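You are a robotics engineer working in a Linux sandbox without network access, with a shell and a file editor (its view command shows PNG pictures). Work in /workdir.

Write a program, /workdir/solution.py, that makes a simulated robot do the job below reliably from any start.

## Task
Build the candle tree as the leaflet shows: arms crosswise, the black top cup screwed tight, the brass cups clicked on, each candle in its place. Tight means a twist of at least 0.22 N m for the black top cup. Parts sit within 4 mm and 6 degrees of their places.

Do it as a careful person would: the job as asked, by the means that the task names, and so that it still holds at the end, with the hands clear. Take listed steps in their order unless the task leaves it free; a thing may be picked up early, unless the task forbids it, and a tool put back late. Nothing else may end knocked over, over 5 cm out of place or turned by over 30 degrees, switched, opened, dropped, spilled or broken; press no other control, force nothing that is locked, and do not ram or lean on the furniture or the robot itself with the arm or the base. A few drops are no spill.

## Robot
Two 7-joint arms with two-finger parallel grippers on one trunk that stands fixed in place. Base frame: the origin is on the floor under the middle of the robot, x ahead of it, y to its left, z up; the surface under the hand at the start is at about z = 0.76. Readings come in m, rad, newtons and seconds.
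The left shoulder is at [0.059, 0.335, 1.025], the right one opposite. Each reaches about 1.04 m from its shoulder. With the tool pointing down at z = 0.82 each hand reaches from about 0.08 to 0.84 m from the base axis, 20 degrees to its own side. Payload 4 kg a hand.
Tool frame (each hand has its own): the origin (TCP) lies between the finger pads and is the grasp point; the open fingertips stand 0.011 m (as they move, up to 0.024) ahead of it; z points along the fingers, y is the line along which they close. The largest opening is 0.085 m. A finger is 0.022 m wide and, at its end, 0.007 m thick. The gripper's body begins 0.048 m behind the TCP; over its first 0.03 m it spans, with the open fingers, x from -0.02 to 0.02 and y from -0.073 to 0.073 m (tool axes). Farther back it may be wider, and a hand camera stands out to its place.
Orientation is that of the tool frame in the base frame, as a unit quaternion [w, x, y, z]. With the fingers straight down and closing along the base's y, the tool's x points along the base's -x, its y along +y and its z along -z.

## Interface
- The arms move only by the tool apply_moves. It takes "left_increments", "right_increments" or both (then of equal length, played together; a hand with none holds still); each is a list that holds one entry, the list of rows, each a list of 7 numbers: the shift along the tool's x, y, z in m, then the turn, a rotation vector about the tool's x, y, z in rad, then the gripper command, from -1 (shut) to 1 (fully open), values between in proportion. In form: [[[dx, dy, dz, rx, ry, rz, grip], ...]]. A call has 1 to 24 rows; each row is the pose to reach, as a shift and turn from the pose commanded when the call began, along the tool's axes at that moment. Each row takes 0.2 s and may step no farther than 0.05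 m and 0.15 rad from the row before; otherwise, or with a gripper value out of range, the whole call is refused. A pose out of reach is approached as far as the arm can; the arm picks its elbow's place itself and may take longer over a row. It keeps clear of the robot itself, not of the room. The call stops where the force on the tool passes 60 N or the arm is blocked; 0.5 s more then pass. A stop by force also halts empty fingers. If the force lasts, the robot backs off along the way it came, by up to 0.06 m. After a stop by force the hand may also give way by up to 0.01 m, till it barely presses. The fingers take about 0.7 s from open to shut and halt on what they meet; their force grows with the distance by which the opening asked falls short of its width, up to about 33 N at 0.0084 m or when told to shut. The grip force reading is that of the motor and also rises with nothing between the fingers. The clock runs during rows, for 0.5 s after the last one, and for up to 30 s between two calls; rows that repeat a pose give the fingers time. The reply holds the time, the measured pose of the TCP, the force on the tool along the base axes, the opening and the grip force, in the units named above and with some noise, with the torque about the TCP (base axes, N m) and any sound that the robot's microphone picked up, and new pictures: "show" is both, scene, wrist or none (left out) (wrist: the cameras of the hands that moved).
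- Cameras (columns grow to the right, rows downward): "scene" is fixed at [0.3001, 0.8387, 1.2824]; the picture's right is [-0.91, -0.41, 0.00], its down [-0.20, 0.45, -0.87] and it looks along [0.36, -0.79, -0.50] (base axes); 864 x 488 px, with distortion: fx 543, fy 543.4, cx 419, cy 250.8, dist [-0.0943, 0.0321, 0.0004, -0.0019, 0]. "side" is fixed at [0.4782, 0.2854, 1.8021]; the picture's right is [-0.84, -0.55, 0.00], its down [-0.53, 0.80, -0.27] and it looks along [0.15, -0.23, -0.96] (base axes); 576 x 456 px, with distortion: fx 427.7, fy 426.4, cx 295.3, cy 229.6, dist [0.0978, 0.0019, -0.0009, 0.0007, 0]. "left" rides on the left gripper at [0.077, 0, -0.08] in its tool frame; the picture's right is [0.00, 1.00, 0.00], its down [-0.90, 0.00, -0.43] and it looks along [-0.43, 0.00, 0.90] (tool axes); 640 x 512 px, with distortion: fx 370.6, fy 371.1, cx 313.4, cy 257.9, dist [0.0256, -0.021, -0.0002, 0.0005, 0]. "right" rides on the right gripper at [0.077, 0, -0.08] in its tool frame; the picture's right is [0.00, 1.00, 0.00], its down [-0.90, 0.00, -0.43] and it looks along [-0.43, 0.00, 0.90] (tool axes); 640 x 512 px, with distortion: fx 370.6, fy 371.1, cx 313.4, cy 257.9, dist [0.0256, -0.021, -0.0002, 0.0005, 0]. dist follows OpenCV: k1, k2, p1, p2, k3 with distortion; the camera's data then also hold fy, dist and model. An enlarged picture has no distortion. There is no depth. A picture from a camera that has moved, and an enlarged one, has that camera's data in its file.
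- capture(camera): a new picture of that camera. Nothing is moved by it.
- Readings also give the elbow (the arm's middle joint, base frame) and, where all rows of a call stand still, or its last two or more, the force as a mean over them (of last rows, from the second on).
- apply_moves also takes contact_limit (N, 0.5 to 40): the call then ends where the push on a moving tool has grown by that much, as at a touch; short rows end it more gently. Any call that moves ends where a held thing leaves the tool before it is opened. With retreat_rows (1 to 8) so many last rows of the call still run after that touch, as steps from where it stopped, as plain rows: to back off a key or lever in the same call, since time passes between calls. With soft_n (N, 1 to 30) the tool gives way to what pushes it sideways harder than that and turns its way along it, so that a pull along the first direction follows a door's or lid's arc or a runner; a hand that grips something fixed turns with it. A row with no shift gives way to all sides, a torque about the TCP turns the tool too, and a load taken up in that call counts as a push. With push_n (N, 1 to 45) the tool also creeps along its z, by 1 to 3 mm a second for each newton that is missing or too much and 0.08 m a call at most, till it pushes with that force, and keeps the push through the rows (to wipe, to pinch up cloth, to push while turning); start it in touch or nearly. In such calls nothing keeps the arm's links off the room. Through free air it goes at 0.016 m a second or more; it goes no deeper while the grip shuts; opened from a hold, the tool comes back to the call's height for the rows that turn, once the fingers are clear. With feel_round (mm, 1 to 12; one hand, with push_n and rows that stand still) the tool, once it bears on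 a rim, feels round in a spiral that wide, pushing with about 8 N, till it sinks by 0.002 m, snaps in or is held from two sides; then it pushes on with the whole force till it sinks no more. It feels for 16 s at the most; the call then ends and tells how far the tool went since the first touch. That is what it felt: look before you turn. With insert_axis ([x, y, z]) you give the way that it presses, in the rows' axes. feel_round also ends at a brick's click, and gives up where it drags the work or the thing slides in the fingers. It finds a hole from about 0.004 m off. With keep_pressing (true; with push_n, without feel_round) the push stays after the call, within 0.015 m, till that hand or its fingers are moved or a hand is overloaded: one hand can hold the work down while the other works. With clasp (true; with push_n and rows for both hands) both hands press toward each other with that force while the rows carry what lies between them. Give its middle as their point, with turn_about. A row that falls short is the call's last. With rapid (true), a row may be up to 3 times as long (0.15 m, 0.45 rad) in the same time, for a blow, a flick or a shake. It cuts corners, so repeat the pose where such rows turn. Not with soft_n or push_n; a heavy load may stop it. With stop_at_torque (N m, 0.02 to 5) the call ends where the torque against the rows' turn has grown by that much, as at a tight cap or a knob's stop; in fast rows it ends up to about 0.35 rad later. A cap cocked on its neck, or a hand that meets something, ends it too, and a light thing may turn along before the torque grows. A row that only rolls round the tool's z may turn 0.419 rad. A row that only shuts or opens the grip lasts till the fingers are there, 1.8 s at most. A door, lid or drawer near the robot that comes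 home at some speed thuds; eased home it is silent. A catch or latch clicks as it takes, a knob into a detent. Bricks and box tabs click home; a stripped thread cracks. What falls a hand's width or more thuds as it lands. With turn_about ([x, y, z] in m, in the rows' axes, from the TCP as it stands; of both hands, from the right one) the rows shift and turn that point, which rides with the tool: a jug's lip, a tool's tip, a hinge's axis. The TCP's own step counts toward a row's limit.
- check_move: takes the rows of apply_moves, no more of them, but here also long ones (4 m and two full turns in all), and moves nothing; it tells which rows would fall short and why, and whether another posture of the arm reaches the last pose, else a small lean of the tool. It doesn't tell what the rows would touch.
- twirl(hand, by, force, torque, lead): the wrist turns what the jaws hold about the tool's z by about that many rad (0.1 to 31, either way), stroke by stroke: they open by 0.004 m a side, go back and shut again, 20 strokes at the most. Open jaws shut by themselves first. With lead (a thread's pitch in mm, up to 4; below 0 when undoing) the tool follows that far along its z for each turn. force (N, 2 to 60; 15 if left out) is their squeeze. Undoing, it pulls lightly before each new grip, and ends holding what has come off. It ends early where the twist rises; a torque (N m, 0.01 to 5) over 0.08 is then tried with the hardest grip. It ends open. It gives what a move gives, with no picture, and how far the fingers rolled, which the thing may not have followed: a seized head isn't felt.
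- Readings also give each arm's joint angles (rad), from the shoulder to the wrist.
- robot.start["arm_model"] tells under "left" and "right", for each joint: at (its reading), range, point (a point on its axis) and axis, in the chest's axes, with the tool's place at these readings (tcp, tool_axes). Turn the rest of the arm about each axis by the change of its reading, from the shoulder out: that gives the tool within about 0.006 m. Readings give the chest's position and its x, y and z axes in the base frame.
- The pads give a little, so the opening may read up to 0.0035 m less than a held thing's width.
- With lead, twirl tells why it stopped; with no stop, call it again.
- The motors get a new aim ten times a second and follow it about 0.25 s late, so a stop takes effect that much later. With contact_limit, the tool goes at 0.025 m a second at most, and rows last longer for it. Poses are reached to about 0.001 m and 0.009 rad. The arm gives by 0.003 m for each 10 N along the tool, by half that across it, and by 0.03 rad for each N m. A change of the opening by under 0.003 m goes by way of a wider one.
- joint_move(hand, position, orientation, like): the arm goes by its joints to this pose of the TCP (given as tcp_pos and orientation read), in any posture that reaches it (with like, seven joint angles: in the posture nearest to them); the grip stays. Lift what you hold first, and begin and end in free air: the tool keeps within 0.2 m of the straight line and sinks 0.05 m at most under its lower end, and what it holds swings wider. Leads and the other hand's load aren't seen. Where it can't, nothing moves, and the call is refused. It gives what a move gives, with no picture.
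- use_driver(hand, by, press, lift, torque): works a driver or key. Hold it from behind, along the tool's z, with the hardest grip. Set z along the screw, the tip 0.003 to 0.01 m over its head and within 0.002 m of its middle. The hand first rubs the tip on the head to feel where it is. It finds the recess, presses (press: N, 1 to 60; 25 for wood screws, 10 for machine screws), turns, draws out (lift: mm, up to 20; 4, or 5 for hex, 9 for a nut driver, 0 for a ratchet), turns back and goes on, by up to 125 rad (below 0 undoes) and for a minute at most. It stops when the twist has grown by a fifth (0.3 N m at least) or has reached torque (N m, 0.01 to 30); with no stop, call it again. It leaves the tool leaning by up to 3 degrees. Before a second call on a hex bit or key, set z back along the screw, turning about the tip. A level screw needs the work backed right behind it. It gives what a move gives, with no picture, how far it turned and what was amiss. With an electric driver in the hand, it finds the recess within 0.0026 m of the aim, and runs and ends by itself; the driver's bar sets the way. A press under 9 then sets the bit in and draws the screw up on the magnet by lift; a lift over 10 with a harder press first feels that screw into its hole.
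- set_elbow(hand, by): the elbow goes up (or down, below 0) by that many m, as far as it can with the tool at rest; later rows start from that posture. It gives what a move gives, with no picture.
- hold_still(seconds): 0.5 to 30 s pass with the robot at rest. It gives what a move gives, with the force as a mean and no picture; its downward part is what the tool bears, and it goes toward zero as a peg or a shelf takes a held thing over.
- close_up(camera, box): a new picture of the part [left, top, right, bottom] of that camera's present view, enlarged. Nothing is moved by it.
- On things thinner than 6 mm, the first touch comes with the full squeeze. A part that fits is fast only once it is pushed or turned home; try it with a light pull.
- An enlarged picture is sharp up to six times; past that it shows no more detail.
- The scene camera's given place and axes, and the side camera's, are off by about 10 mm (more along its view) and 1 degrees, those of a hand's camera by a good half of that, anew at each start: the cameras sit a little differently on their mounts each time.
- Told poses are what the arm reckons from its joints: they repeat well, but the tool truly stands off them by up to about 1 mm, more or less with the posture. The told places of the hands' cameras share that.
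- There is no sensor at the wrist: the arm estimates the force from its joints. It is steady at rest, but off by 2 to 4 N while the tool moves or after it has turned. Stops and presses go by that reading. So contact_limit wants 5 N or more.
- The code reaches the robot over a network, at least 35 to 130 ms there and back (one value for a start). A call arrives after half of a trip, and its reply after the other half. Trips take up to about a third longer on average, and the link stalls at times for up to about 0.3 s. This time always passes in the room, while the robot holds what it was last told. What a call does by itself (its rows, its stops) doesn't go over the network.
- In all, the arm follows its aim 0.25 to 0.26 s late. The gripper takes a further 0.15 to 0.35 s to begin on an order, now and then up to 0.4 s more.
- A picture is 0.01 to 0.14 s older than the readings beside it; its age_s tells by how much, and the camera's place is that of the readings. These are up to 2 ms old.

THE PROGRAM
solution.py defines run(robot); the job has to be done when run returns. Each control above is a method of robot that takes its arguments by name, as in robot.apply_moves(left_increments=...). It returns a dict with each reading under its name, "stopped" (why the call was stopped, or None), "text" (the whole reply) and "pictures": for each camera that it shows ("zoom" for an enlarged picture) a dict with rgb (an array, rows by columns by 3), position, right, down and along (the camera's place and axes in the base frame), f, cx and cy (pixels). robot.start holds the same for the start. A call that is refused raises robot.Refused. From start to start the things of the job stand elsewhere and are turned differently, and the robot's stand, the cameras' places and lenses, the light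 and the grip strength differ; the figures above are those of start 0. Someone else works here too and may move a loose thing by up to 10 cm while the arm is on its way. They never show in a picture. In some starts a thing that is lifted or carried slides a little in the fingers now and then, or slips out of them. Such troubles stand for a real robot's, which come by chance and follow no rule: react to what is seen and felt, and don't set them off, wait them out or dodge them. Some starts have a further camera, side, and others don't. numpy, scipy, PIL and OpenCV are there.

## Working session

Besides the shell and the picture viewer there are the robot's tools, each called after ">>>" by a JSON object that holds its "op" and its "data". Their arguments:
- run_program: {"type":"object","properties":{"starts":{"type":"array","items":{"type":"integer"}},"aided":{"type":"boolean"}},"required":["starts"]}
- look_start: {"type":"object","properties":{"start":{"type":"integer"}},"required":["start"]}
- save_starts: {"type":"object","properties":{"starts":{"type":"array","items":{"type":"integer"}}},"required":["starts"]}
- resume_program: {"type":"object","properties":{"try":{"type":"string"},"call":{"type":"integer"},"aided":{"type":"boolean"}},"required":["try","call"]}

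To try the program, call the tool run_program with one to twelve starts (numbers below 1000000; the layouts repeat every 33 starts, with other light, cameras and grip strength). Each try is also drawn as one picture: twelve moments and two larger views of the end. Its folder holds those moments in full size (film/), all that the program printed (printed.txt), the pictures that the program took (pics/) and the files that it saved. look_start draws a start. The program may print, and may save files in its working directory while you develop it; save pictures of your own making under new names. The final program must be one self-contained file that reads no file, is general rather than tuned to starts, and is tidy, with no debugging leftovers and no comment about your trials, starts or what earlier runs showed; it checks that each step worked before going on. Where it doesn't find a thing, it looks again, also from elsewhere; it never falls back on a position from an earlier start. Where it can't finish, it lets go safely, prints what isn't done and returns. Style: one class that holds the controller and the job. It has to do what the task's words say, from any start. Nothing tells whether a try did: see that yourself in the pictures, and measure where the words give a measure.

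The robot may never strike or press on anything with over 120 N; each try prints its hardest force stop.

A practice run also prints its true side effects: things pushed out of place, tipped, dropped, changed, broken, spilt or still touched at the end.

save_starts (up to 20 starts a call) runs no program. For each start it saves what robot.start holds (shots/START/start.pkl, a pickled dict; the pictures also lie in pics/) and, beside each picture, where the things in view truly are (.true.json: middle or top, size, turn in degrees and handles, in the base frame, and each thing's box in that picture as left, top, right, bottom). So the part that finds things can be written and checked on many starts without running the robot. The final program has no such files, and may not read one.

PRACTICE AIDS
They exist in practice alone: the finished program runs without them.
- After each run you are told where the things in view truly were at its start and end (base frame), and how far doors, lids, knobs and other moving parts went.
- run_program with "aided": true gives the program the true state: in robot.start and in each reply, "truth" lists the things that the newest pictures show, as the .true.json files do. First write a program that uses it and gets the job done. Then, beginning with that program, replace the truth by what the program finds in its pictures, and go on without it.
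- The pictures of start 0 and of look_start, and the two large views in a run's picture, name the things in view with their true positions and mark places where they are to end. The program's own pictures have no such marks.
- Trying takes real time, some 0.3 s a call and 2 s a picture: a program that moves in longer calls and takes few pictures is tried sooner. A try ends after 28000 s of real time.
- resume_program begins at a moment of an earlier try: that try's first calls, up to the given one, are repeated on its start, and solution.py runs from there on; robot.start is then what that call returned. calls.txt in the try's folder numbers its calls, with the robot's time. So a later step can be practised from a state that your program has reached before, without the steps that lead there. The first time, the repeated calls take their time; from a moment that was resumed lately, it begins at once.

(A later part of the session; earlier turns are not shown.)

```bash
cd /workdir && ls && cat lib0.py && cat solution.py | tail -40
```

```text
lib0.py
pics
runs
shots
solution.py
start0
tools
v
import numpy as np, cv2, pickle, time, os
from scipy.spatial.transform import Rotation as Rot
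np.set_printoptions(precision=4,suppress=True,linewidth=160)
def q2R(q): return Rot.from_quat([q[1],q[2],q[3],q[0]]).as_matrix()
def R2q(R):
    q=Rot.from_matrix(R).as_quat(); return [float(x) for x in (q[3],q[0],q[1],q[2])]
def rv(v): return Rot.from_rotvec(np.array(v,float)).as_matrix()
def unit(v): v=np.array(v,float); return v/np.linalg.norm(v)
DOWN=np.diag([-1.,1,-1])
def pose(az,tilt,flip=False):
    # tool z leans toward azimuth az; camera on the upper (far) side unless flip
    R=rv([0,0,az])@rv([0,-tilt,0])@np.diag([1.,-1,-1])
    return R@np.diag([-1.,-1,1]) if flip else R
LOG=open('log.txt','w')
def log(*a): print(*a,file=LOG); LOG.flush()
class B:
    def __init__(s,robot):
        s.r=robot; s.last=robot.start; s.p={};s.R={}
        s.g={h:1. for h in('left','right')}
        if 'left_tcp_pos' not in s.last: s.last=robot.hold_still(seconds=0.5)
        s.sync()
    def sync(s):
        for h in('left','right'):
            s.p[h]=np.array(s.last[h+'_tcp_pos']); s.R[h]=q2R(s.last[h+'_orientation'])
    def note(s,h,tag=''):
        r=s.last
        extra=[l for l in r['text'].split('\n') if not l.startswith(('t:','left_','right_','chest')) and 'allow a turn' not in l]
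        log(tag,h[0],'t',r['t'],'p',r[h+'_tcp_pos'],'F',r[h+'_contact_force'],'T',r[h+'_torque'],'w',r[h+'_width'],r[h+'_grasp_force'],(r['stopped'] or '')[:110],[e for e in extra if not r['stopped'] or r['stopped'] not in e] or '')
    def jm(s,h,p,R,like=None):
        like=like or ([0.3,0.5,0,1.3,0,1.2,0] if h=='left' else [0.3,0.5,0,1.3,0,1.2,0])
        s.last=s.r.joint_move(hand=h,position=[float(x) for x in p],orientation=R2q(R),like=like); s.sync(); s.note(h,'jm')
    def move(s,h,p=None,R=None,g=None,step=0.045,astep=0.14,hold=0,tag='mv',**kw):
        p=s.p[h] if p is None else np.array(p,float); R=s.R[h] if R is None else R
        if g is not None: s.g[h]=g
        p0,R0=s.p[h].copy(),s.R[h].copy()
        w=Rot.from_matrix(R0.T@R).as_rotvec()
        n=int(max(1,np.ceil(np.linalg.norm(p-p0)/step),np.ceil(np.linalg.norm(w)/astep)))
        if not kw and n>1: hold=max(hold,1)
        P=[(p0+(p-p0)*k/n,R0@rv(w*k/n)) for k in range(1,n+1)]+[(p,R)]*hold
        while P:
            c,P=P[:24],P[24:]
            rows=[[*(s.R[h].T@(a-s.p[h])),*Rot.from_matrix(s.R[h].T@b).as_rotvec(),s.g[h]] for a,b in c]
            rows=[[float(x) for x in r] for r in rows]
            s.last=s.r.apply_moves(**{h+'_increments':[rows]},**kw)
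            s.p[h],s.R[h]=c[-1]
            if s.last['stopped'] or 'push_n' in kw or 'soft_n' in kw or 'out of reach' in s.last['text']: s.sync(); break
        s.note(h,tag+' e=%.1f/%.3f'%(1e3*np.linalg.norm(s.last[h+'_tcp_pos']-p),np.linalg.norm(Rot.from_matrix(R.T@q2R(s.last[h+'_orientation'])).as_rotvec())))
        return s.last
    def grip(s,h,w): return s.move(h,g=w/0.0425-1,hold=2,tag='grip')
    def cam_pose(s,target,dist,R):
        c=np.array(target)-dist*(R@np.array([-.433,0,.901]))
        return c-R@np.array([.077,0,-.08])
    def zoom(b,h,P,size):
        R=b.R[h]; c=b.p[h]+R@[.077,0,-.08]
        pic=dict(position=c,right=R@[0,1,0],down=R@[-.901,0,-.433],along=R@[-.433,0,.901],f=370,cx=320,cy=256)
        uv,z=proj(pic,P); w=max(54,pic['f']*size/z/2)
        return b.r.close_up(camera=h,box=[int(uv[0]-w),int(uv[1]-w*.8),int(uv[0]+w),int(uv[1]+w*.8)])
def proj(pic,P):
    d=np.array(P)-pic['position']; z=d@pic['along']
    return np.array([pic['cx']+pic['f']*(d@pic['right'])/z,pic['cy']+pic.get('fy',pic['f'])*(d@pic['down'])/z]).T,z
def fixzoom(robot,cam,P,size):
    pic=robot.start['pictures'][cam] if cam in robot.start.get('pictures',{}) else robot.capture(camera=cam)['pictures'][cam]
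    uv,z=proj(pic,P); w=pic['f']*size/z/2; a=pic['rgb'].shape[0]/pic['rgb'].shape[1]
    return robot.close_up(camera=cam,box=[int(max(0,uv[0]-w)),int(max(0,uv[1]-w*a)),int(uv[0]+w),int(uv[1]+w*a)])
def truth(robot,n,cam='side'):
    T=robot.capture(camera=cam)['truth']
    T=sorted([t for t in T if n in t['name']],key=lambda t:t['centre'])
    for t in T: log('   truth',{k:v for k,v in t.items() if k not in('size','box')})
    return T
UP=np.array([0,0,1.])

post=np.array([0.556,0.11,0.902])
def bring(b,h,name,near,Rp,R,contact,zc,wopen,tip,goal):
    robot=b.r; foot=np.array(near)
    def find(c):
        T=[t for t in robot.capture(camera=h)['truth'] if name in t['name']]
        t=min(T,key=lambda t:np.linalg.norm(t['centre']-c)); return np.array(t['centre'])-UP*zc
    p=foot+contact-Rp@tip
    b.move(h,p*[1,1,0]+UP*0.98,Rp,g=wopen/.0425-1)
    while 1:
        foot=find(foot); p=foot+contact-Rp@tip
        b.move(h,p+UP*.1); b.move(h,p); b.grip(h,0)
        if b.last[h+'_width']>0.01: break
        log('missed'); b.move(h,p+UP*.15); b.grip(h,wopen)
    off=b.R[h].T@(foot-b.p[h])
    b.move(h,p*[1,1,0]+UP*1.0); q=goal+UP*0.02-R@off
    b.move(h,q*[1,1,0]+UP*1.0,R); b.move(h,q,R)
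    off=b.R[h].T@(find(goal)-b.p[h])
    b.move(h,goal+UP*0.004-R@off,R)
    log('----')
    return off

post=np.array([0.556,0.11,0.902])
def bring(b,h,name,near,Rp,R,contact,zc,wopen,tip,goal):
    robot=b.r; foot=np.array(near)
    def find(c):
        T=[t for t in robot.capture(camera=h)['truth'] if name in t['name']]
        t=min(T,key=lambda t:np.linalg.norm(t['centre']-c)); return np.array(t['centre'])-UP*zc
    p=foot+contact-Rp@tip
    b.move(h,p*[1,1,0]+UP*0.98,Rp,g=wopen/.0425-1)
    while 1:
        foot=find(foot); p=foot+contact-Rp@tip
        b.move(h,p+UP*.1); b.move(h,p); b.grip(h,0)
        if b.last[h+'_width']>0.01: break
        log('missed'); b.move(h,p+UP*.15); b.grip(h,wopen)
    off=b.R[h].T@(foot-b.p[h])
    b.move(h,p*[1,1,0]+UP*1.0); q=goal+UP*0.02-R@off
    b.move(h,q*[1,1,0]+UP*1.0,R); b.move(h,q,R)
    off=b.R[h].T@(find(goal)-b.p[h])
    b.move(h,goal+UP*0.004-R@off,R)
    log('----')
    return off
def both(b,goal,show='none'):
    W={h:Rot.from_matrix(b.R[h].T@goal[h][1]).as_rotvec() for h in goal}
    D={h:b.R[h].T@(goal[h][0]-b.p[h]) for h in goal}
    n=int(max(max(np.ceil(np.linalg.norm(D[h])/.048),np.ceil(np.linalg.norm(W[h])/.14)) for h in goal))
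    kw={h+'_increments':[[[float(x) for x in (*(D[h]*k/n),*(W[h]*k/n),1)] for k in list(range(1,n+1))+[n,n]]] for h in goal}
    b.last=b.r.apply_moves(show=show,**kw)
    for h in goal: b.p[h],b.R[h]=goal[h]; b.note(h,'both')
def run(robot):
    t0=time.time(); log(t0)
    b=B(robot)
    b.last=robot.apply_moves(**{h+'_increments':[[[0,0,0,0,0,s*np.pi*k/8,1] for k in range(1,9)]] for h,s in (('left',-1),('right',1))})
    for h in b.R: b.R[h]=b.R[h]@rv([0,0,np.pi]); b.note(h)
    R=pose(0,0.448)
    for k,(x,y) in enumerate(((.45,.12),(.45,.32),(.45,.52),(.7,.52),(.7,.32),(.7,.12))):
        both(b,{'left':(b.cam_pose([x,y,.76],.42,R),R),'right':(b.cam_pose([x,y-.6,.76],.42,R),R)},'wrist')
        if k==5:
            for h in b.R:
                for box in ([30,325,230,485],[410,325,610,485]): robot.close_up(camera=h,box=box)
    log(time.time()-t0)
```

```bash
cd /workdir && ls runs && ls runs/016_start0 runs/016_start0/pics && cat runs/016_start0/pics/001_left.json; cat tools/mont.py; cat tools/summ.py; python3 tools/summ.py 0
```

```text
003_start0
004_start0
005_start0
006_start0
007_start19
008_start4
009_start21
010_start21
011_start21
012_start21
013_start21
014_start21
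015_start21
016_start0
016_start1
016_start10
016_start2
016_start3
016_start4
016_start5
016_start6
016_start7
016_start8
016_start9
runs/016_start0:
calls.txt
film
film.png
log.txt
pics
printed.txt
solution.py

runs/016_start0/pics:
000_left.json
000_left.png
000_right.json
000_right.png
000_scene.json
000_scene.png
000_side.json
000_side.png
002_left.json
002_left.png
002_right.json
002_right.png
004_left.json
004_left.png
004_right.json
004_right.png
005_left.json
005_left.png
005_right.json
005_right.png
006_left.json
006_left.png
006_right.json
006_right.png
008_left.json
008_left.png
008_right.json
008_right.png
009_left.json
009_left.png
009_right.json
009_right.png
010_zoom.json
010_zoom.png
011_zoom.json
011_zoom.png
012_zoom.json
012_zoom.png
013_zoom.json
013_zoom.png
import sys,cv2,numpy as np
def mont(files,out,cols=2,w=None,labels=None):
    ims=[cv2.imread(f) if isinstance(f,str) else f for f in files]
    if w: ims=[cv2.resize(i,(w,int(i.shape[0]*w/i.shape[1])),interpolation=cv2.INTER_AREA) for i in ims]
    H=max(i.shape[0] for i in ims);W=max(i.shape[1] for i in ims)
    rows=(len(ims)+cols-1)//cols
    M=np.zeros((rows*H,cols*W,3),np.uint8)
    for k,i in enumerate(ims):
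        i=i.copy()
        l=labels[k] if labels else (files[k][-32:] if isinstance(files[k],str) else '')
        cv2.putText(i,l,(3,14),0,0.45,(0,0,0),3);cv2.putText(i,l,(3,14),0,0.45,(0,255,255),1)
        M[k//cols*H:k//cols*H+i.shape[0],k%cols*W:k%cols*W+i.shape[1]]=i
    cv2.imwrite(out,M)
if __name__=='__main__':
    mont(sys.argv[4:],sys.argv[1],int(sys.argv[2]),int(sys.argv[3]) or None)
import json,glob,sys,pickle
for s in sys.argv[1:]:
    things={}
    d=pickle.load(open(f'shots/{s}/start.pkl','rb'))
    for f in sorted(glob.glob(f'shots/{s}/pics/*.true.json')):
        for t in json.load(open(f))['things']:
            things.setdefault((t['name'],tuple(t['centre'])),t)
    print('== start',s,list(d['pictures']),d['left_tcp_pos'],d['right_tcp_pos'],d['chest position'], 'scene',d['pictures']['scene']['position'])
    for k,t in sorted(things.items()):
        print('  %-20s'%t['name'],t['centre'],t['size'],t['yaw'],t['tilt'],t['foot_top_z'],{a:b for a,b in t.items() if a not in('name','centre','size','yaw','tilt','foot_top_z','box')} or '')
== start 0 ['scene', 'right', 'left', 'side'] [0.4293, 0.1651, 1.0556] [0.5113, -0.1852, 1.034] [0.0001, -0.0001, 1.0248] scene [0.3001 0.8387 1.2824]
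  black top cup        [0.528, -0.228, 0.776] [0.035, 0.035, 0.03] -99.0 101 [0.749, 0.804] 
  brass candle cup     [0.563, 0.043, 0.775] [0.042, 0.042, 0.03] -19.0 0 [0.76, 0.79] 
  brass candle cup     [0.572, -0.118, 0.784] [0.042, 0.042, 0.03] -132.0 0 [0.769, 0.799] 
  brass candle cup     [0.718, -0.311, 0.775] [0.042, 0.042, 0.03] 102.0 0 [0.76, 0.79] 
  brass candle cup     [0.72, -0.198, 0.784] [0.042, 0.042, 0.03] -90.0 0 [0.769, 0.799] 
  candle tree base     [0.708, 0.11, 0.831] [0.14, 0.14, 0.142] -33.0 0 [0.76, 0.902] 
  green taper candle   [0.67, 0.008, 0.77] [0.02, 0.02, 0.076] 0.0 90 [0.756, 0.784] 
  green taper candle   [0.726, -0.075, 0.807] [0.02, 0.02, 0.076] 49.0 0 [0.769, 0.845] 
  long wooden arm      [0.696, 0.472, 0.776] [0.224, 0.028, 0.018] 178.0 41 [0.76, 0.792] 
  red taper candle     [0.742, -0.116, 0.807] [0.02, 0.02, 0.076] -167.0 0 [0.769, 0.845] 
  round red bead       [0.692, 0.387, 0.787] [0.039, 0.037, 0.036] -6.0 0 [0.769, 0.805] 
  short wooden arm     [0.554, 0.161, 0.769] [0.148, 0.028, 0.018] 78.0 0 [0.76, 0.778] 
  slim white bead      [0.783, 0.394, 0.782] [0.026, 0.025, 0.026] -21.0 0 [0.769, 0.795] 
  white taper candle   [0.672, -0.196, 0.807] [0.02, 0.02, 0.076] 75.0 0 [0.769, 0.845] 
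  white taper candle   [0.801, 0.01, 0.77] [0.02, 0.02, 0.076] 0.0 90 [0.756, 0.784] 
  wide green bead      [0.61, 0.356, 0.784] [0.04, 0.038, 0.03] 110.0 0 [0.769, 0.799] cat: runs/016_start0/pics/001_left.json: No such file or directory
```

>>> {"op": "run_program", "data": {"starts": [11,12,13,14,15,16,17,18,19,20,21]}}

```text
start 11: the program ran to its end; ended at 16 s after 11 calls; force stops 0; side effects: none; picture: runs/017_start11/film.png
truly, at the start (base frame, m): candle tree base middle [0.608, -0.016, 0.831], turned -93.0 degrees; wide green bead middle [0.445, 0.413, 0.78], turned 96.0 degrees; round red bead middle [0.446, 0.151, 0.778], turned -17.0 degrees; slim white bead middle [0.385, 0.241, 0.772], turned -74.0 degrees; long wooden arm middle [0.586, 0.435, 0.776], turned 157.0 degrees; short wooden arm middle [0.508, 0.295, 0.785], turned -12.0 degrees; green taper candle middle [0.435, -0.31, 0.807], turned 10.0 degrees; green taper candle middle [0.45, -0.215, 0.807], turned 164.0 degrees; white taper candle middle [0.727, -0.325, 0.77], turned -90.0 degrees; white taper candle middle [0.544, -0.175, 0.807], turned 34.0 degrees; red taper candle middle [0.604, -0.158, 0.807], turned 119.0 degrees; black top cup middle [0.484, -0.314, 0.784], turned 172.0 degrees; brass candle cup middle [0.381, -0.226, 0.775], turned -123.0 degrees; brass candle cup middle [0.481, 0.042, 0.775], turned 61.0 degrees; brass candle cup middle [0.459, -0.153, 0.784], turned -48.0 degrees; brass candle cup middle [0.461, -0.06, 0.775], turned -145.0 degrees
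truly, at the end (base frame, m): candle tree base middle [0.608, -0.016, 0.831], turned -93.0 degrees; wide green bead middle [0.445, 0.413, 0.78], turned 96.0 degrees; round red bead middle [0.446, 0.151, 0.778], turned -17.0 degrees; slim white bead middle [0.385, 0.241, 0.772], turned -74.0 degrees; long wooden arm middle [0.586, 0.435, 0.776], turned 157.0 degrees; short wooden arm middle [0.508, 0.295, 0.785], turned -12.0 degrees; green taper candle middle [0.435, -0.31, 0.807], turned 10.0 degrees; green taper candle middle [0.45, -0.215, 0.807], turned 164.0 degrees; white taper candle middle [0.727, -0.325, 0.77], turned -90.0 degrees; white taper candle middle [0.544, -0.175, 0.807], turned 34.0 degrees; red taper candle middle [0.604, -0.158, 0.807], turned 119.0 degrees; black top cup middle [0.484, -0.314, 0.784], turned 172.0 degrees; brass candle cup middle [0.381, -0.226, 0.775], turned -123.0 degrees; brass candle cup middle [0.481, 0.042, 0.775], turned 61.0 degrees; brass candle cup middle [0.459, -0.153, 0.784], turned -48.0 degrees; brass candle cup middle [0.461, -0.06, 0.775], turned -145.0 degrees

start 12: the program ran to its end; ended at 17 s after 11 calls; force stops 0; side effects: none; picture: runs/017_start12/film.png
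truly, at the start (base frame, m): candle tree base middle [0.739, 0.095, 0.831], turned 1.0 degrees; wide green bead middle [0.616, 0.079, 0.775], turned -120.0 degrees; round red bead middle [0.763, 0.277, 0.787], turned 35.0 degrees; slim white bead middle [0.782, 0.371, 0.782], turned -114.0 degrees; long wooden arm middle [0.724, 0.532, 0.774], turned 128.0 degrees; short wooden arm middle [0.628, 0.239, 0.769], turned 173.0 degrees; green taper candle middle [0.736, -0.149, 0.807], turned -150.0 degrees; green taper candle middle [0.666, -0.086, 0.807], turned 71.0 degrees; white taper candle middle [0.67, -0.133, 0.807], turned -151.0 degrees; white taper candle middle [0.673, -0.214, 0.807], turned 151.0 degrees; red taper candle middle [0.82, 0.009, 0.77], turned -1.0 degrees; black top cup middle [0.62, -0.299, 0.775], turned -96.0 degrees; brass candle cup middle [0.552, -0.135, 0.777], turned 139.0 degrees; brass candle cup middle [0.592, 0.002, 0.775], turned -9.0 degrees; brass candle cup middle [0.664, -0.015, 0.775], turned -88.0 degrees; brass candle cup middle [0.71, -0.325, 0.775], turned -12.0 degrees
truly, at the end (base frame, m): candle tree base middle [0.739, 0.095, 0.831], turned 1.0 degrees; wide green bead middle [0.616, 0.079, 0.775], turned -120.0 degrees; round red bead middle [0.763, 0.277, 0.787], turned 35.0 degrees; slim white bead middle [0.782, 0.371, 0.782], turned -114.0 degrees; long wooden arm middle [0.724, 0.532, 0.774], turned 128.0 degrees; short wooden arm middle [0.628, 0.239, 0.769], turned 173.0 degrees; green taper candle middle [0.736, -0.149, 0.807], turned -150.0 degrees; green taper candle middle [0.666, -0.086, 0.807], turned 71.0 degrees; white taper candle middle [0.67, -0.133, 0.807], turned -151.0 degrees; white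 taper candle middle [0.673, -0.214, 0.807], turned 151.0 degrees; red taper candle middle [0.82, 0.009, 0.77], turned -1.0 degrees; black top cup middle [0.62, -0.299, 0.775], turned -96.0 degrees; brass candle cup middle [0.552, -0.135, 0.777], turned 139.0 degrees; brass candle cup middle [0.592, 0.002, 0.775], turned -9.0 degrees; brass candle cup middle [0.664, -0.015, 0.775], turned -88.0 degrees; brass candle cup middle [0.71, -0.325, 0.775], turned -12.0 degrees

start 13: the program ran to its end; ended at 18 s after 11 calls; force stops 0; side effects: none; picture: runs/017_start13/film.png
truly, at the start (base frame, m): candle tree base middle [0.731, 0.121, 0.831], turned 178.0 degrees; wide green bead middle [0.623, 0.281, 0.784], turned 169.0 degrees; round red bead middle [0.68, 0.011, 0.778], turned 8.0 degrees; slim white bead middle [0.711, 0.304, 0.782], turned 133.0 degrees; long wooden arm middle [0.729, 0.507, 0.769], turned -6.0 degrees; short wooden arm middle [0.75, 0.397, 0.786], turned -12.0 degrees; green taper candle middle [0.696, -0.069, 0.807], turned -171.0 degrees; green taper candle middle [0.609, -0.135, 0.807], turned 11.0 degrees; white taper candle middle [0.629, -0.026, 0.798], turned 2.0 degrees; white taper candle middle [0.877, -0.06, 0.77], turned 90.0 degrees; red taper candle middle [0.746, -0.126, 0.807], turned -22.0 degrees; black top cup middle [0.55, -0.012, 0.775], turned 178.0 degrees; brass candle cup middle [0.685, -0.299, 0.775], turned -11.0 degrees; brass candle cup middle [0.576, -0.283, 0.775], turned 90.0 degrees; brass candle cup middle [0.603, 0.072, 0.775], turned -75.0 degrees; brass candle cup middle [0.551, -0.187, 0.777], turned -11.0 degrees
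truly, at the end (base frame, m): candle tree base middle [0.731, 0.121, 0.831], turned 178.0 degrees; wide green bead middle [0.623, 0.281, 0.784], turned 169.0 degrees; round red bead middle [0.68, 0.011, 0.778], turned 8.0 degrees; slim white bead middle [0.711, 0.304, 0.782], turned 133.0 degrees; long wooden arm middle [0.729, 0.507, 0.769], turned -6.0 degrees; short wooden arm middle [0.75, 0.397, 0.786], turned -12.0 degrees; green taper candle middle [0.696, -0.069, 0.807], turned -171.0 degrees; green taper candle middle [0.609, -0.135, 0.807], turned 11.0 degrees; white taper candle middle [0.629, -0.026, 0.798], turned 2.0 degrees; white taper candle middle [0.877, -0.06, 0.77], turned 90.0 degrees; red taper candle middle [0.746, -0.126, 0.807], turned -22.0 degrees; black top cup middle [0.55, -0.012, 0.775], turned 178.0 degrees; brass candle cup middle [0.685, -0.299, 0.775], turned -11.0 degrees; brass candle cup middle [0.576, -0.283, 0.775], turned 90.0 degrees; brass candle cup middle [0.603, 0.072, 0.775], turned -75.0 degrees; brass candle cup middle [0.551, -0.187, 0.777], turned -11.0 degrees

start 14: the program ran to its end; ended at 17 s after 11 calls; force stops 0; side effects: none; picture: runs/017_start14/film.png
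truly, at the start (base frame, m): candle tree base middle [0.577, 0.19, 0.831], turned -16.0 degrees; wide green bead middle [0.505, 0.423, 0.78], turned 9.0 degrees; round red bead middle [0.693, 0.588, 0.778], turned 95.0 degrees; slim white bead middle [0.808, 0.315, 0.772], turned 53.0 degrees; long wooden arm middle [0.647, 0.489, 0.786], turned 3.0 degrees; short wooden arm middle [0.65, 0.434, 0.786], turned 3.0 degrees; green taper candle middle [0.676, -0.18, 0.807], turned -85.0 degrees; green taper candle middle [0.603, -0.085, 0.807], turned 141.0 degrees; white taper candle middle [0.824, 0.024, 0.77], turned 91.0 degrees; white taper candle middle [0.745, -0.126, 0.811], turned -90.0 degrees; red taper candle middle [0.745, -0.09, 0.811], turned -90.0 degrees; black top cup middle [0.671, -0.286, 0.775], turned -176.0 degrees; brass candle cup middle [0.54, -0.076, 0.784], turned 178.0 degrees; brass candle cup middle [0.553, 0.054, 0.775], turned 76.0 degrees; brass candle cup middle [0.711, 0.06, 0.775], turned -65.0 degrees; brass candle cup middle [0.501, -0.21, 0.775], turned 126.0 degrees
truly, at the end (base frame, m): candle tree base middle [0.577, 0.19, 0.831], turned -16.0 degrees; wide green bead middle [0.505, 0.423, 0.78], turned 9.0 degrees; round red bead middle [0.693, 0.588, 0.778], turned 95.0 degrees; slim white bead middle [0.808, 0.315, 0.772], turned 53.0 degrees; long wooden arm middle [0.647, 0.489, 0.786], turned 3.0 degrees; short wooden arm middle [0.65, 0.434, 0.786], turned 3.0 degrees; green taper candle middle [0.676, -0.18, 0.807], turned -85.0 degrees; green taper candle middle [0.603, -0.085, 0.807], turned 141.0 degrees; white taper candle middle [0.824, 0.024, 0.77], turned 91.0 degrees; white taper candle middle [0.745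, -0.126, 0.811], turned -90.0 degrees; red taper candle middle [0.745, -0.09, 0.811], turned -90.0 degrees; black top cup middle [0.671, -0.286, 0.775], turned -176.0 degrees; brass candle cup middle [0.54, -0.076, 0.784], turned 178.0 degrees; brass candle cup middle [0.553, 0.054, 0.775], turned 76.0 degrees; brass candle cup middle [0.711, 0.06, 0.775], turned -65.0 degrees; brass candle cup middle [0.501, -0.21, 0.775], turned 126.0 degrees

start 15: the program ran to its end; ended at 17 s after 11 calls; force stops 0; side effects: none; picture: runs/017_start15/film.png
truly, at the start (base frame, m): candle tree base middle [0.564, 0.131, 0.831], turned -35.0 degrees; wide green bead middle [0.623, 0.518, 0.775], turned 80.0 degrees; round red bead middle [0.441, 0.307, 0.778], turned -46.0 degrees; slim white bead middle [0.714, 0.336, 0.782], turned -36.0 degrees; long wooden arm middle [0.605, 0.423, 0.786], turned 0.0 degrees; short wooden arm middle [0.583, 0.361, 0.786], turned -8.0 degrees; green taper candle middle [0.695, -0.104, 0.811], turned -90.0 degrees; green taper candle middle [0.576, -0.155, 0.807], turned 93.0 degrees; white taper candle middle [0.71, 0.01, 0.77], turned 1.0 degrees; white taper candle middle [0.557, -0.056, 0.807], turned 174.0 degrees; red taper candle middle [0.618, -0.028, 0.798], turned -33.0 degrees; black top cup middle [0.432, -0.135, 0.776], turned 93.0 degrees; brass candle cup middle [0.447, -0.013, 0.775], turned 47.0 degrees; brass candle cup middle [0.61, -0.099, 0.784], turned 99.0 degrees; brass candle cup middle [0.437, -0.222, 0.775], turned 118.0 degrees; brass candle cup middle [0.581, -0.304, 0.775], turned -65.0 degrees
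truly, at the end (base frame, m): candle tree base middle [0.564, 0.131, 0.831], turned -35.0 degrees; wide green bead middle [0.623, 0.518, 0.775], turned 80.0 degrees; round red bead middle [0.441, 0.307, 0.778], turned -46.0 degrees; slim white bead middle [0.714, 0.336, 0.782], turned -36.0 degrees; long wooden arm middle [0.605, 0.423, 0.786], turned 0.0 degrees; short wooden arm middle [0.583, 0.361, 0.786], turned -8.0 degrees; green taper candle middle [0.695, -0.104, 0.811], turned -90.0 degrees; green taper candle middle [0.576, -0.155, 0.807], turned 93.0 degrees; white taper candle middle [0.71, 0.01, 0.77], turned 1.0 degrees; white taper candle middle [0.557, -0.056, 0.807], turned 174.0 degrees; red taper candle middle [0.618, -0.028, 0.798], turned -33.0 degrees; black top cup middle [0.432, -0.135, 0.776], turned 93.0 degrees; brass candle cup middle [0.447, -0.013, 0.775], turned 47.0 degrees; brass candle cup middle [0.61, -0.099, 0.784], turned 99.0 degrees; brass candle cup middle [0.437, -0.222, 0.775], turned 118.0 degrees; brass candle cup middle [0.581, -0.304, 0.775], turned -65.0 degrees

start 16: the program ran to its end; ended at 16 s after 11 calls; force stops 0; side effects: none; picture: runs/017_start16/film.png
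truly, at the start (base frame, m): candle tree base middle [0.577, 0.103, 0.831], turned -164.0 degrees; wide green bead middle [0.652, -0.025, 0.775], turned 25.0 degrees; round red bead middle [0.448, 0.134, 0.778], turned -16.0 degrees; slim white bead middle [0.722, 0.243, 0.772], turned -111.0 degrees; long wooden arm middle [0.567, 0.5, 0.778], turned -44.0 degrees; short wooden arm middle [0.483, 0.341, 0.778], turned 172.0 degrees; green taper candle middle [0.77, -0.127, 0.77], turned -90.0 degrees; green taper candle middle [0.569, -0.183, 0.807], turned -45.0 degrees; white taper candle middle [0.6, -0.093, 0.807], turned 49.0 degrees; white taper candle middle [0.636, -0.179, 0.807], turned -140.0 degrees; red taper candle middle [0.773, -0.158, 0.77], turned 90.0 degrees; black top cup middle [0.505, -0.027, 0.775], turned 4.0 degrees; brass candle cup middle [0.503, -0.186, 0.784], turned -154.0 degrees; brass candle cup middle [0.477, -0.288, 0.784], turned 17.0 degrees; brass candle cup middle [0.611, -0.31, 0.775], turned 66.0 degrees; brass candle cup middle [0.62, -0.248, 0.784], turned -90.0 degrees
truly, at the end (base frame, m): candle tree base middle [0.577, 0.103, 0.831], turned -164.0 degrees; wide green bead middle [0.652, -0.025, 0.775], turned 25.0 degrees; round red bead middle [0.448, 0.134, 0.778], turned -16.0 degrees; slim white bead middle [0.722, 0.243, 0.772], turned -111.0 degrees; long wooden arm middle [0.567, 0.5, 0.778], turned -44.0 degrees; short wooden arm middle [0.483, 0.341, 0.778], turned 172.0 degrees; green taper candle middle [0.77, -0.127, 0.77], turned -90.0 degrees; green taper candle middle [0.569, -0.183, 0.807], turned -45.0 degrees; white taper candle middle [0.6, -0.093, 0.807], turned 49.0 degrees; white taper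 candle middle [0.636, -0.179, 0.807], turned -140.0 degrees; red taper candle middle [0.773, -0.158, 0.77], turned 90.0 degrees; black top cup middle [0.505, -0.027, 0.775], turned 4.0 degrees; brass candle cup middle [0.503, -0.186, 0.784], turned -154.0 degrees; brass candle cup middle [0.477, -0.288, 0.784], turned 17.0 degrees; brass candle cup middle [0.611, -0.31, 0.775], turned 66.0 degrees; brass candle cup middle [0.62, -0.248, 0.784], turned -90.0 degrees

start 17: the program ran to its end; ended at 17 s after 11 calls; force stops 0; side effects: none; picture: runs/017_start17/film.png
truly, at the start (base frame, m): candle tree base middle [0.651, 0.153, 0.831], turned -96.0 degrees; wide green bead middle [0.506, 0.254, 0.775], turned -161.0 degrees; round red bead middle [0.536, 0.443, 0.787], turned -132.0 degrees; slim white bead middle [0.801, 0.391, 0.772], turned 88.0 degrees; long wooden arm middle [0.617, 0.586, 0.774], turned 44.0 degrees; short wooden arm middle [0.707, 0.407, 0.778], turned -85.0 degrees; green taper candle middle [0.683, -0.088, 0.807], turned -156.0 degrees; green taper candle middle [0.745, -0.162, 0.811], turned -90.0 degrees; white taper candle middle [0.616, -0.135, 0.807], turned -89.0 degrees; white taper candle middle [0.713, 0.062, 0.77], turned 0.0 degrees; red taper candle middle [0.566, 0.007, 0.807], turned -92.0 degrees; black top cup middle [0.487, -0.006, 0.775], turned -41.0 degrees; brass candle cup middle [0.517, 0.082, 0.775], turned 152.0 degrees; brass candle cup middle [0.614, -0.289, 0.775], turned 178.0 degrees; brass candle cup middle [0.519, -0.134, 0.784], turned -80.0 degrees; brass candle cup middle [0.654, -0.213, 0.775], turned 33.0 degrees
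truly, at the end (base frame, m): candle tree base middle [0.651, 0.153, 0.831], turned -96.0 degrees; wide green bead middle [0.506, 0.254, 0.775], turned -161.0 degrees; round red bead middle [0.536, 0.443, 0.787], turned -132.0 degrees; slim white bead middle [0.801, 0.391, 0.772], turned 88.0 degrees; long wooden arm middle [0.617, 0.586, 0.774], turned 44.0 degrees; short wooden arm middle [0.707, 0.407, 0.778], turned -85.0 degrees; green taper candle middle [0.683, -0.088, 0.807], turned -156.0 degrees; green taper candle middle [0.745, -0.162, 0.811], turned -90.0 degrees; white taper candle middle [0.616, -0.135, 0.807], turned -89.0 degrees; white taper candle middle [0.713, 0.062, 0.77], turned 0.0 degrees; red taper candle middle [0.566, 0.007, 0.807], turned -92.0 degrees; black top cup middle [0.487, -0.006, 0.775], turned -41.0 degrees; brass candle cup middle [0.517, 0.082, 0.775], turned 152.0 degrees; brass candle cup middle [0.614, -0.289, 0.775], turned 178.0 degrees; brass candle cup middle [0.519, -0.134, 0.784], turned -80.0 degrees; brass candle cup middle [0.654, -0.213, 0.775], turned 33.0 degrees

start 18: the program ran to its end; ended at 17 s after 11 calls; force stops 0; side effects: none; picture: runs/017_start18/film.png
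truly, at the start (base frame, m): candle tree base middle [0.745, 0.115, 0.831], turned -90.0 degrees; wide green bead middle [0.607, 0.027, 0.775], turned 13.0 degrees; round red bead middle [0.573, 0.094, 0.778], turned 88.0 degrees; slim white bead middle [0.627, 0.294, 0.782], turned -176.0 degrees; long wooden arm middle [0.734, 0.315, 0.782], turned 83.0 degrees; short wooden arm middle [0.744, 0.52, 0.769], turned -7.0 degrees; green taper candle middle [0.734, -0.145, 0.807], turned -150.0 degrees; green taper candle middle [0.598, -0.081, 0.807], turned -155.0 degrees; white taper candle middle [0.812, -0.025, 0.798], turned 19.0 degrees; white taper candle middle [0.644, -0.137, 0.807], turned -163.0 degrees; red taper candle middle [0.669, -0.199, 0.807], turned -36.0 degrees; black top cup middle [0.682, -0.082, 0.784], turned -87.0 degrees; brass candle cup middle [0.678, 0.004, 0.775], turned -117.0 degrees; brass candle cup middle [0.743, -0.009, 0.775], turned 90.0 degrees; brass candle cup middle [0.617, 0.168, 0.775], turned 173.0 degrees; brass candle cup middle [0.737, -0.209, 0.784], turned -125.0 degrees
truly, at the end (base frame, m): candle tree base middle [0.745, 0.115, 0.831], turned -90.0 degrees; wide green bead middle [0.607, 0.027, 0.775], turned 13.0 degrees; round red bead middle [0.573, 0.094, 0.778], turned 88.0 degrees; slim white bead middle [0.627, 0.294, 0.782], turned -176.0 degrees; long wooden arm middle [0.734, 0.315, 0.782], turned 83.0 degrees; short wooden arm middle [0.744, 0.52, 0.769], turned -7.0 degrees; green taper candle middle [0.734, -0.145, 0.807], turned -150.0 degrees; green taper candle middle [0.598, -0.081, 0.807], turned -155.0 degrees; white taper candle middle [0.812, -0.025, 0.798], turned 19.0 degrees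; white taper candle middle [0.644, -0.137, 0.807], turned -163.0 degrees; red taper candle middle [0.669, -0.199, 0.807], turned -36.0 degrees; black top cup middle [0.682, -0.082, 0.784], turned -87.0 degrees; brass candle cup middle [0.678, 0.004, 0.775], turned -117.0 degrees; brass candle cup middle [0.743, -0.009, 0.775], turned 90.0 degrees; brass candle cup middle [0.617, 0.168, 0.775], turned 173.0 degrees; brass candle cup middle [0.737, -0.209, 0.784], turned -125.0 degrees

start 19: the program ran to its end; ended at 16 s after 11 calls; force stops 0; side effects: none; picture: runs/017_start19/film.png
truly, at the start (base frame, m): candle tree base middle [0.607, 0.101, 0.831], turned -88.0 degrees; wide green bead middle [0.457, 0.313, 0.78], turned 79.0 degrees; round red bead middle [0.529, 0.253, 0.779], turned 179.0 degrees; slim white bead middle [0.65, 0.328, 0.782], turned -76.0 degrees; long wooden arm middle [0.554, 0.512, 0.776], turned -154.0 degrees; short wooden arm middle [0.549, 0.399, 0.785], turned -173.0 degrees; green taper candle middle [0.515, -0.197, 0.807], turned -141.0 degrees; green taper candle middle [0.738, -0.23, 0.798], turned 96.0 degrees; white taper candle middle [0.695, -0.068, 0.811], turned -90.0 degrees; white taper candle middle [0.549, -0.093, 0.807], turned 119.0 degrees; red taper candle middle [0.641, -0.19, 0.807], turned 62.0 degrees; black top cup middle [0.525, -0.29, 0.775], turned -6.0 degrees; brass candle cup middle [0.473, 0.145, 0.775], turned -172.0 degrees; brass candle cup middle [0.473, 0.063, 0.775], turned -59.0 degrees; brass candle cup middle [0.442, -0.156, 0.775], turned 164.0 degrees; brass candle cup middle [0.619, -0.014, 0.775], turned -108.0 degrees
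truly, at the end (base frame, m): candle tree base middle [0.607, 0.101, 0.831], turned -88.0 degrees; wide green bead middle [0.457, 0.313, 0.78], turned 79.0 degrees; round red bead middle [0.529, 0.253, 0.779], turned 179.0 degrees; slim white bead middle [0.65, 0.328, 0.782], turned -76.0 degrees; long wooden arm middle [0.554, 0.512, 0.776], turned -154.0 degrees; short wooden arm middle [0.549, 0.399, 0.785], turned -173.0 degrees; green taper candle middle [0.515, -0.197, 0.807], turned -141.0 degrees; green taper candle middle [0.738, -0.23, 0.798], turned 96.0 degrees; white taper candle middle [0.695, -0.068, 0.811], turned -90.0 degrees; white taper candle middle [0.549, -0.093, 0.807], turned 119.0 degrees; red taper candle middle [0.641, -0.19, 0.807], turned 62.0 degrees; black top cup middle [0.525, -0.29, 0.775], turned -6.0 degrees; brass candle cup middle [0.473, 0.145, 0.775], turned -172.0 degrees; brass candle cup middle [0.473, 0.063, 0.775], turned -59.0 degrees; brass candle cup middle [0.442, -0.156, 0.775], turned 164.0 degrees; brass candle cup middle [0.619, -0.014, 0.775], turned -108.0 degrees

start 20: the program ran to its end; ended at 17 s after 11 calls; force stops 0; side effects: none; picture: runs/017_start20/film.png
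truly, at the start (base frame, m): candle tree base middle [0.559, 0.055, 0.831], turned -89.0 degrees; wide green bead middle [0.682, 0.461, 0.775], turned 64.0 degrees; round red bead middle [0.697, 0.088, 0.778], turned -177.0 degrees; slim white bead middle [0.703, 0.302, 0.782], turned -93.0 degrees; long wooden arm middle [0.633, 0.371, 0.786], turned 4.0 degrees; short wooden arm middle [0.58, 0.262, 0.778], turned 130.0 degrees; green taper candle middle [0.578, -0.239, 0.807], turned 83.0 degrees; green taper candle middle [0.745, -0.075, 0.798], turned 10.0 degrees; white taper candle middle [0.745, -0.118, 0.811], turned -90.0 degrees; white taper candle middle [0.618, -0.234, 0.807], turned -166.0 degrees; red taper candle middle [0.662, -0.219, 0.807], turned 80.0 degrees; black top cup middle [0.672, -0.051, 0.775], turned 124.0 degrees; brass candle cup middle [0.488, -0.149, 0.775], turned 109.0 degrees; brass candle cup middle [0.497, -0.242, 0.775], turned 151.0 degrees; brass candle cup middle [0.612, -0.15, 0.784], turned -94.0 degrees; brass candle cup middle [0.649, -0.311, 0.777], turned 144.0 degrees
truly, at the end (base frame, m): candle tree base middle [0.559, 0.055, 0.831], turned -89.0 degrees; wide green bead middle [0.682, 0.461, 0.775], turned 64.0 degrees; round red bead middle [0.697, 0.088, 0.778], turned -177.0 degrees; slim white bead middle [0.703, 0.302, 0.782], turned -93.0 degrees; long wooden arm middle [0.633, 0.371, 0.786], turned 4.0 degrees; short wooden arm middle [0.58, 0.262, 0.778], turned 130.0 degrees; green taper candle middle [0.578, -0.239, 0.807], turned 83.0 degrees; green taper candle middle [0.745, -0.075, 0.798], turned 10.0 degrees; white taper candle middle [0.745, -0.118, 0.811], turned -90.0 degrees; white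 taper candle middle [0.618, -0.234, 0.807], turned -166.0 degrees; red taper candle middle [0.662, -0.219, 0.807], turned 80.0 degrees; black top cup middle [0.672, -0.051, 0.775], turned 124.0 degrees; brass candle cup middle [0.488, -0.149, 0.775], turned 109.0 degrees; brass candle cup middle [0.497, -0.242, 0.775], turned 151.0 degrees; brass candle cup middle [0.612, -0.15, 0.784], turned -94.0 degrees; brass candle cup middle [0.649, -0.311, 0.777], turned 144.0 degrees

start 21: the program ran to its end; ended at 17 s after 11 calls; force stops 0; side effects: none; picture: runs/017_start21/film.png
truly, at the start (base frame, m): candle tree base middle [0.556, 0.11, 0.831], turned -117.0 degrees; wide green bead middle [0.58, 0.501, 0.775], turned -160.0 degrees; round red bead middle [0.485, 0.342, 0.787], turned -7.0 degrees; slim white bead middle [0.551, 0.274, 0.782], turned -73.0 degrees; long wooden arm middle [0.595, 0.39, 0.786], turned 0.0 degrees; short wooden arm middle [0.595, 0.335, 0.786], turned 0.0 degrees; green taper candle middle [0.643, -0.275, 0.807], turned 104.0 degrees; green taper candle middle [0.563, -0.177, 0.807], turned 159.0 degrees; white taper candle middle [0.622, -0.2, 0.807], turned -77.0 degrees; white taper candle middle [0.473, -0.245, 0.807], turned -171.0 degrees; red taper candle middle [0.534, -0.075, 0.798], turned -59.0 degrees; black top cup middle [0.584, -0.044, 0.775], turned -177.0 degrees; brass candle cup middle [0.452, -0.172, 0.777], turned -36.0 degrees; brass candle cup middle [0.647, -0.028, 0.775], turned -2.0 degrees; brass candle cup middle [0.552, -0.265, 0.784], turned -92.0 degrees; brass candle cup middle [0.468, -0.029, 0.775], turned 116.0 degrees
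truly, at the end (base frame, m): candle tree base middle [0.556, 0.11, 0.831], turned -117.0 degrees; wide green bead middle [0.58, 0.501, 0.775], turned -160.0 degrees; round red bead middle [0.485, 0.342, 0.787], turned -7.0 degrees; slim white bead middle [0.551, 0.274, 0.782], turned -73.0 degrees; long wooden arm middle [0.595, 0.39, 0.786], turned 0.0 degrees; short wooden arm middle [0.595, 0.335, 0.786], turned 0.0 degrees; green taper candle middle [0.643, -0.275, 0.807], turned 104.0 degrees; green taper candle middle [0.563, -0.177, 0.807], turned 159.0 degrees; white taper candle middle [0.622, -0.2, 0.807], turned -77.0 degrees; white taper candle middle [0.473, -0.245, 0.807], turned -171.0 degrees; red taper candle middle [0.534, -0.075, 0.798], turned -59.0 degrees; black top cup middle [0.584, -0.044, 0.775], turned -177.0 degrees; brass candle cup middle [0.452, -0.172, 0.777], turned -36.0 degrees; brass candle cup middle [0.647, -0.028, 0.775], turned -2.0 degrees; brass candle cup middle [0.552, -0.265, 0.784], turned -92.0 degrees; brass candle cup middle [0.468, -0.029, 0.775], turned 116.0 degrees
```

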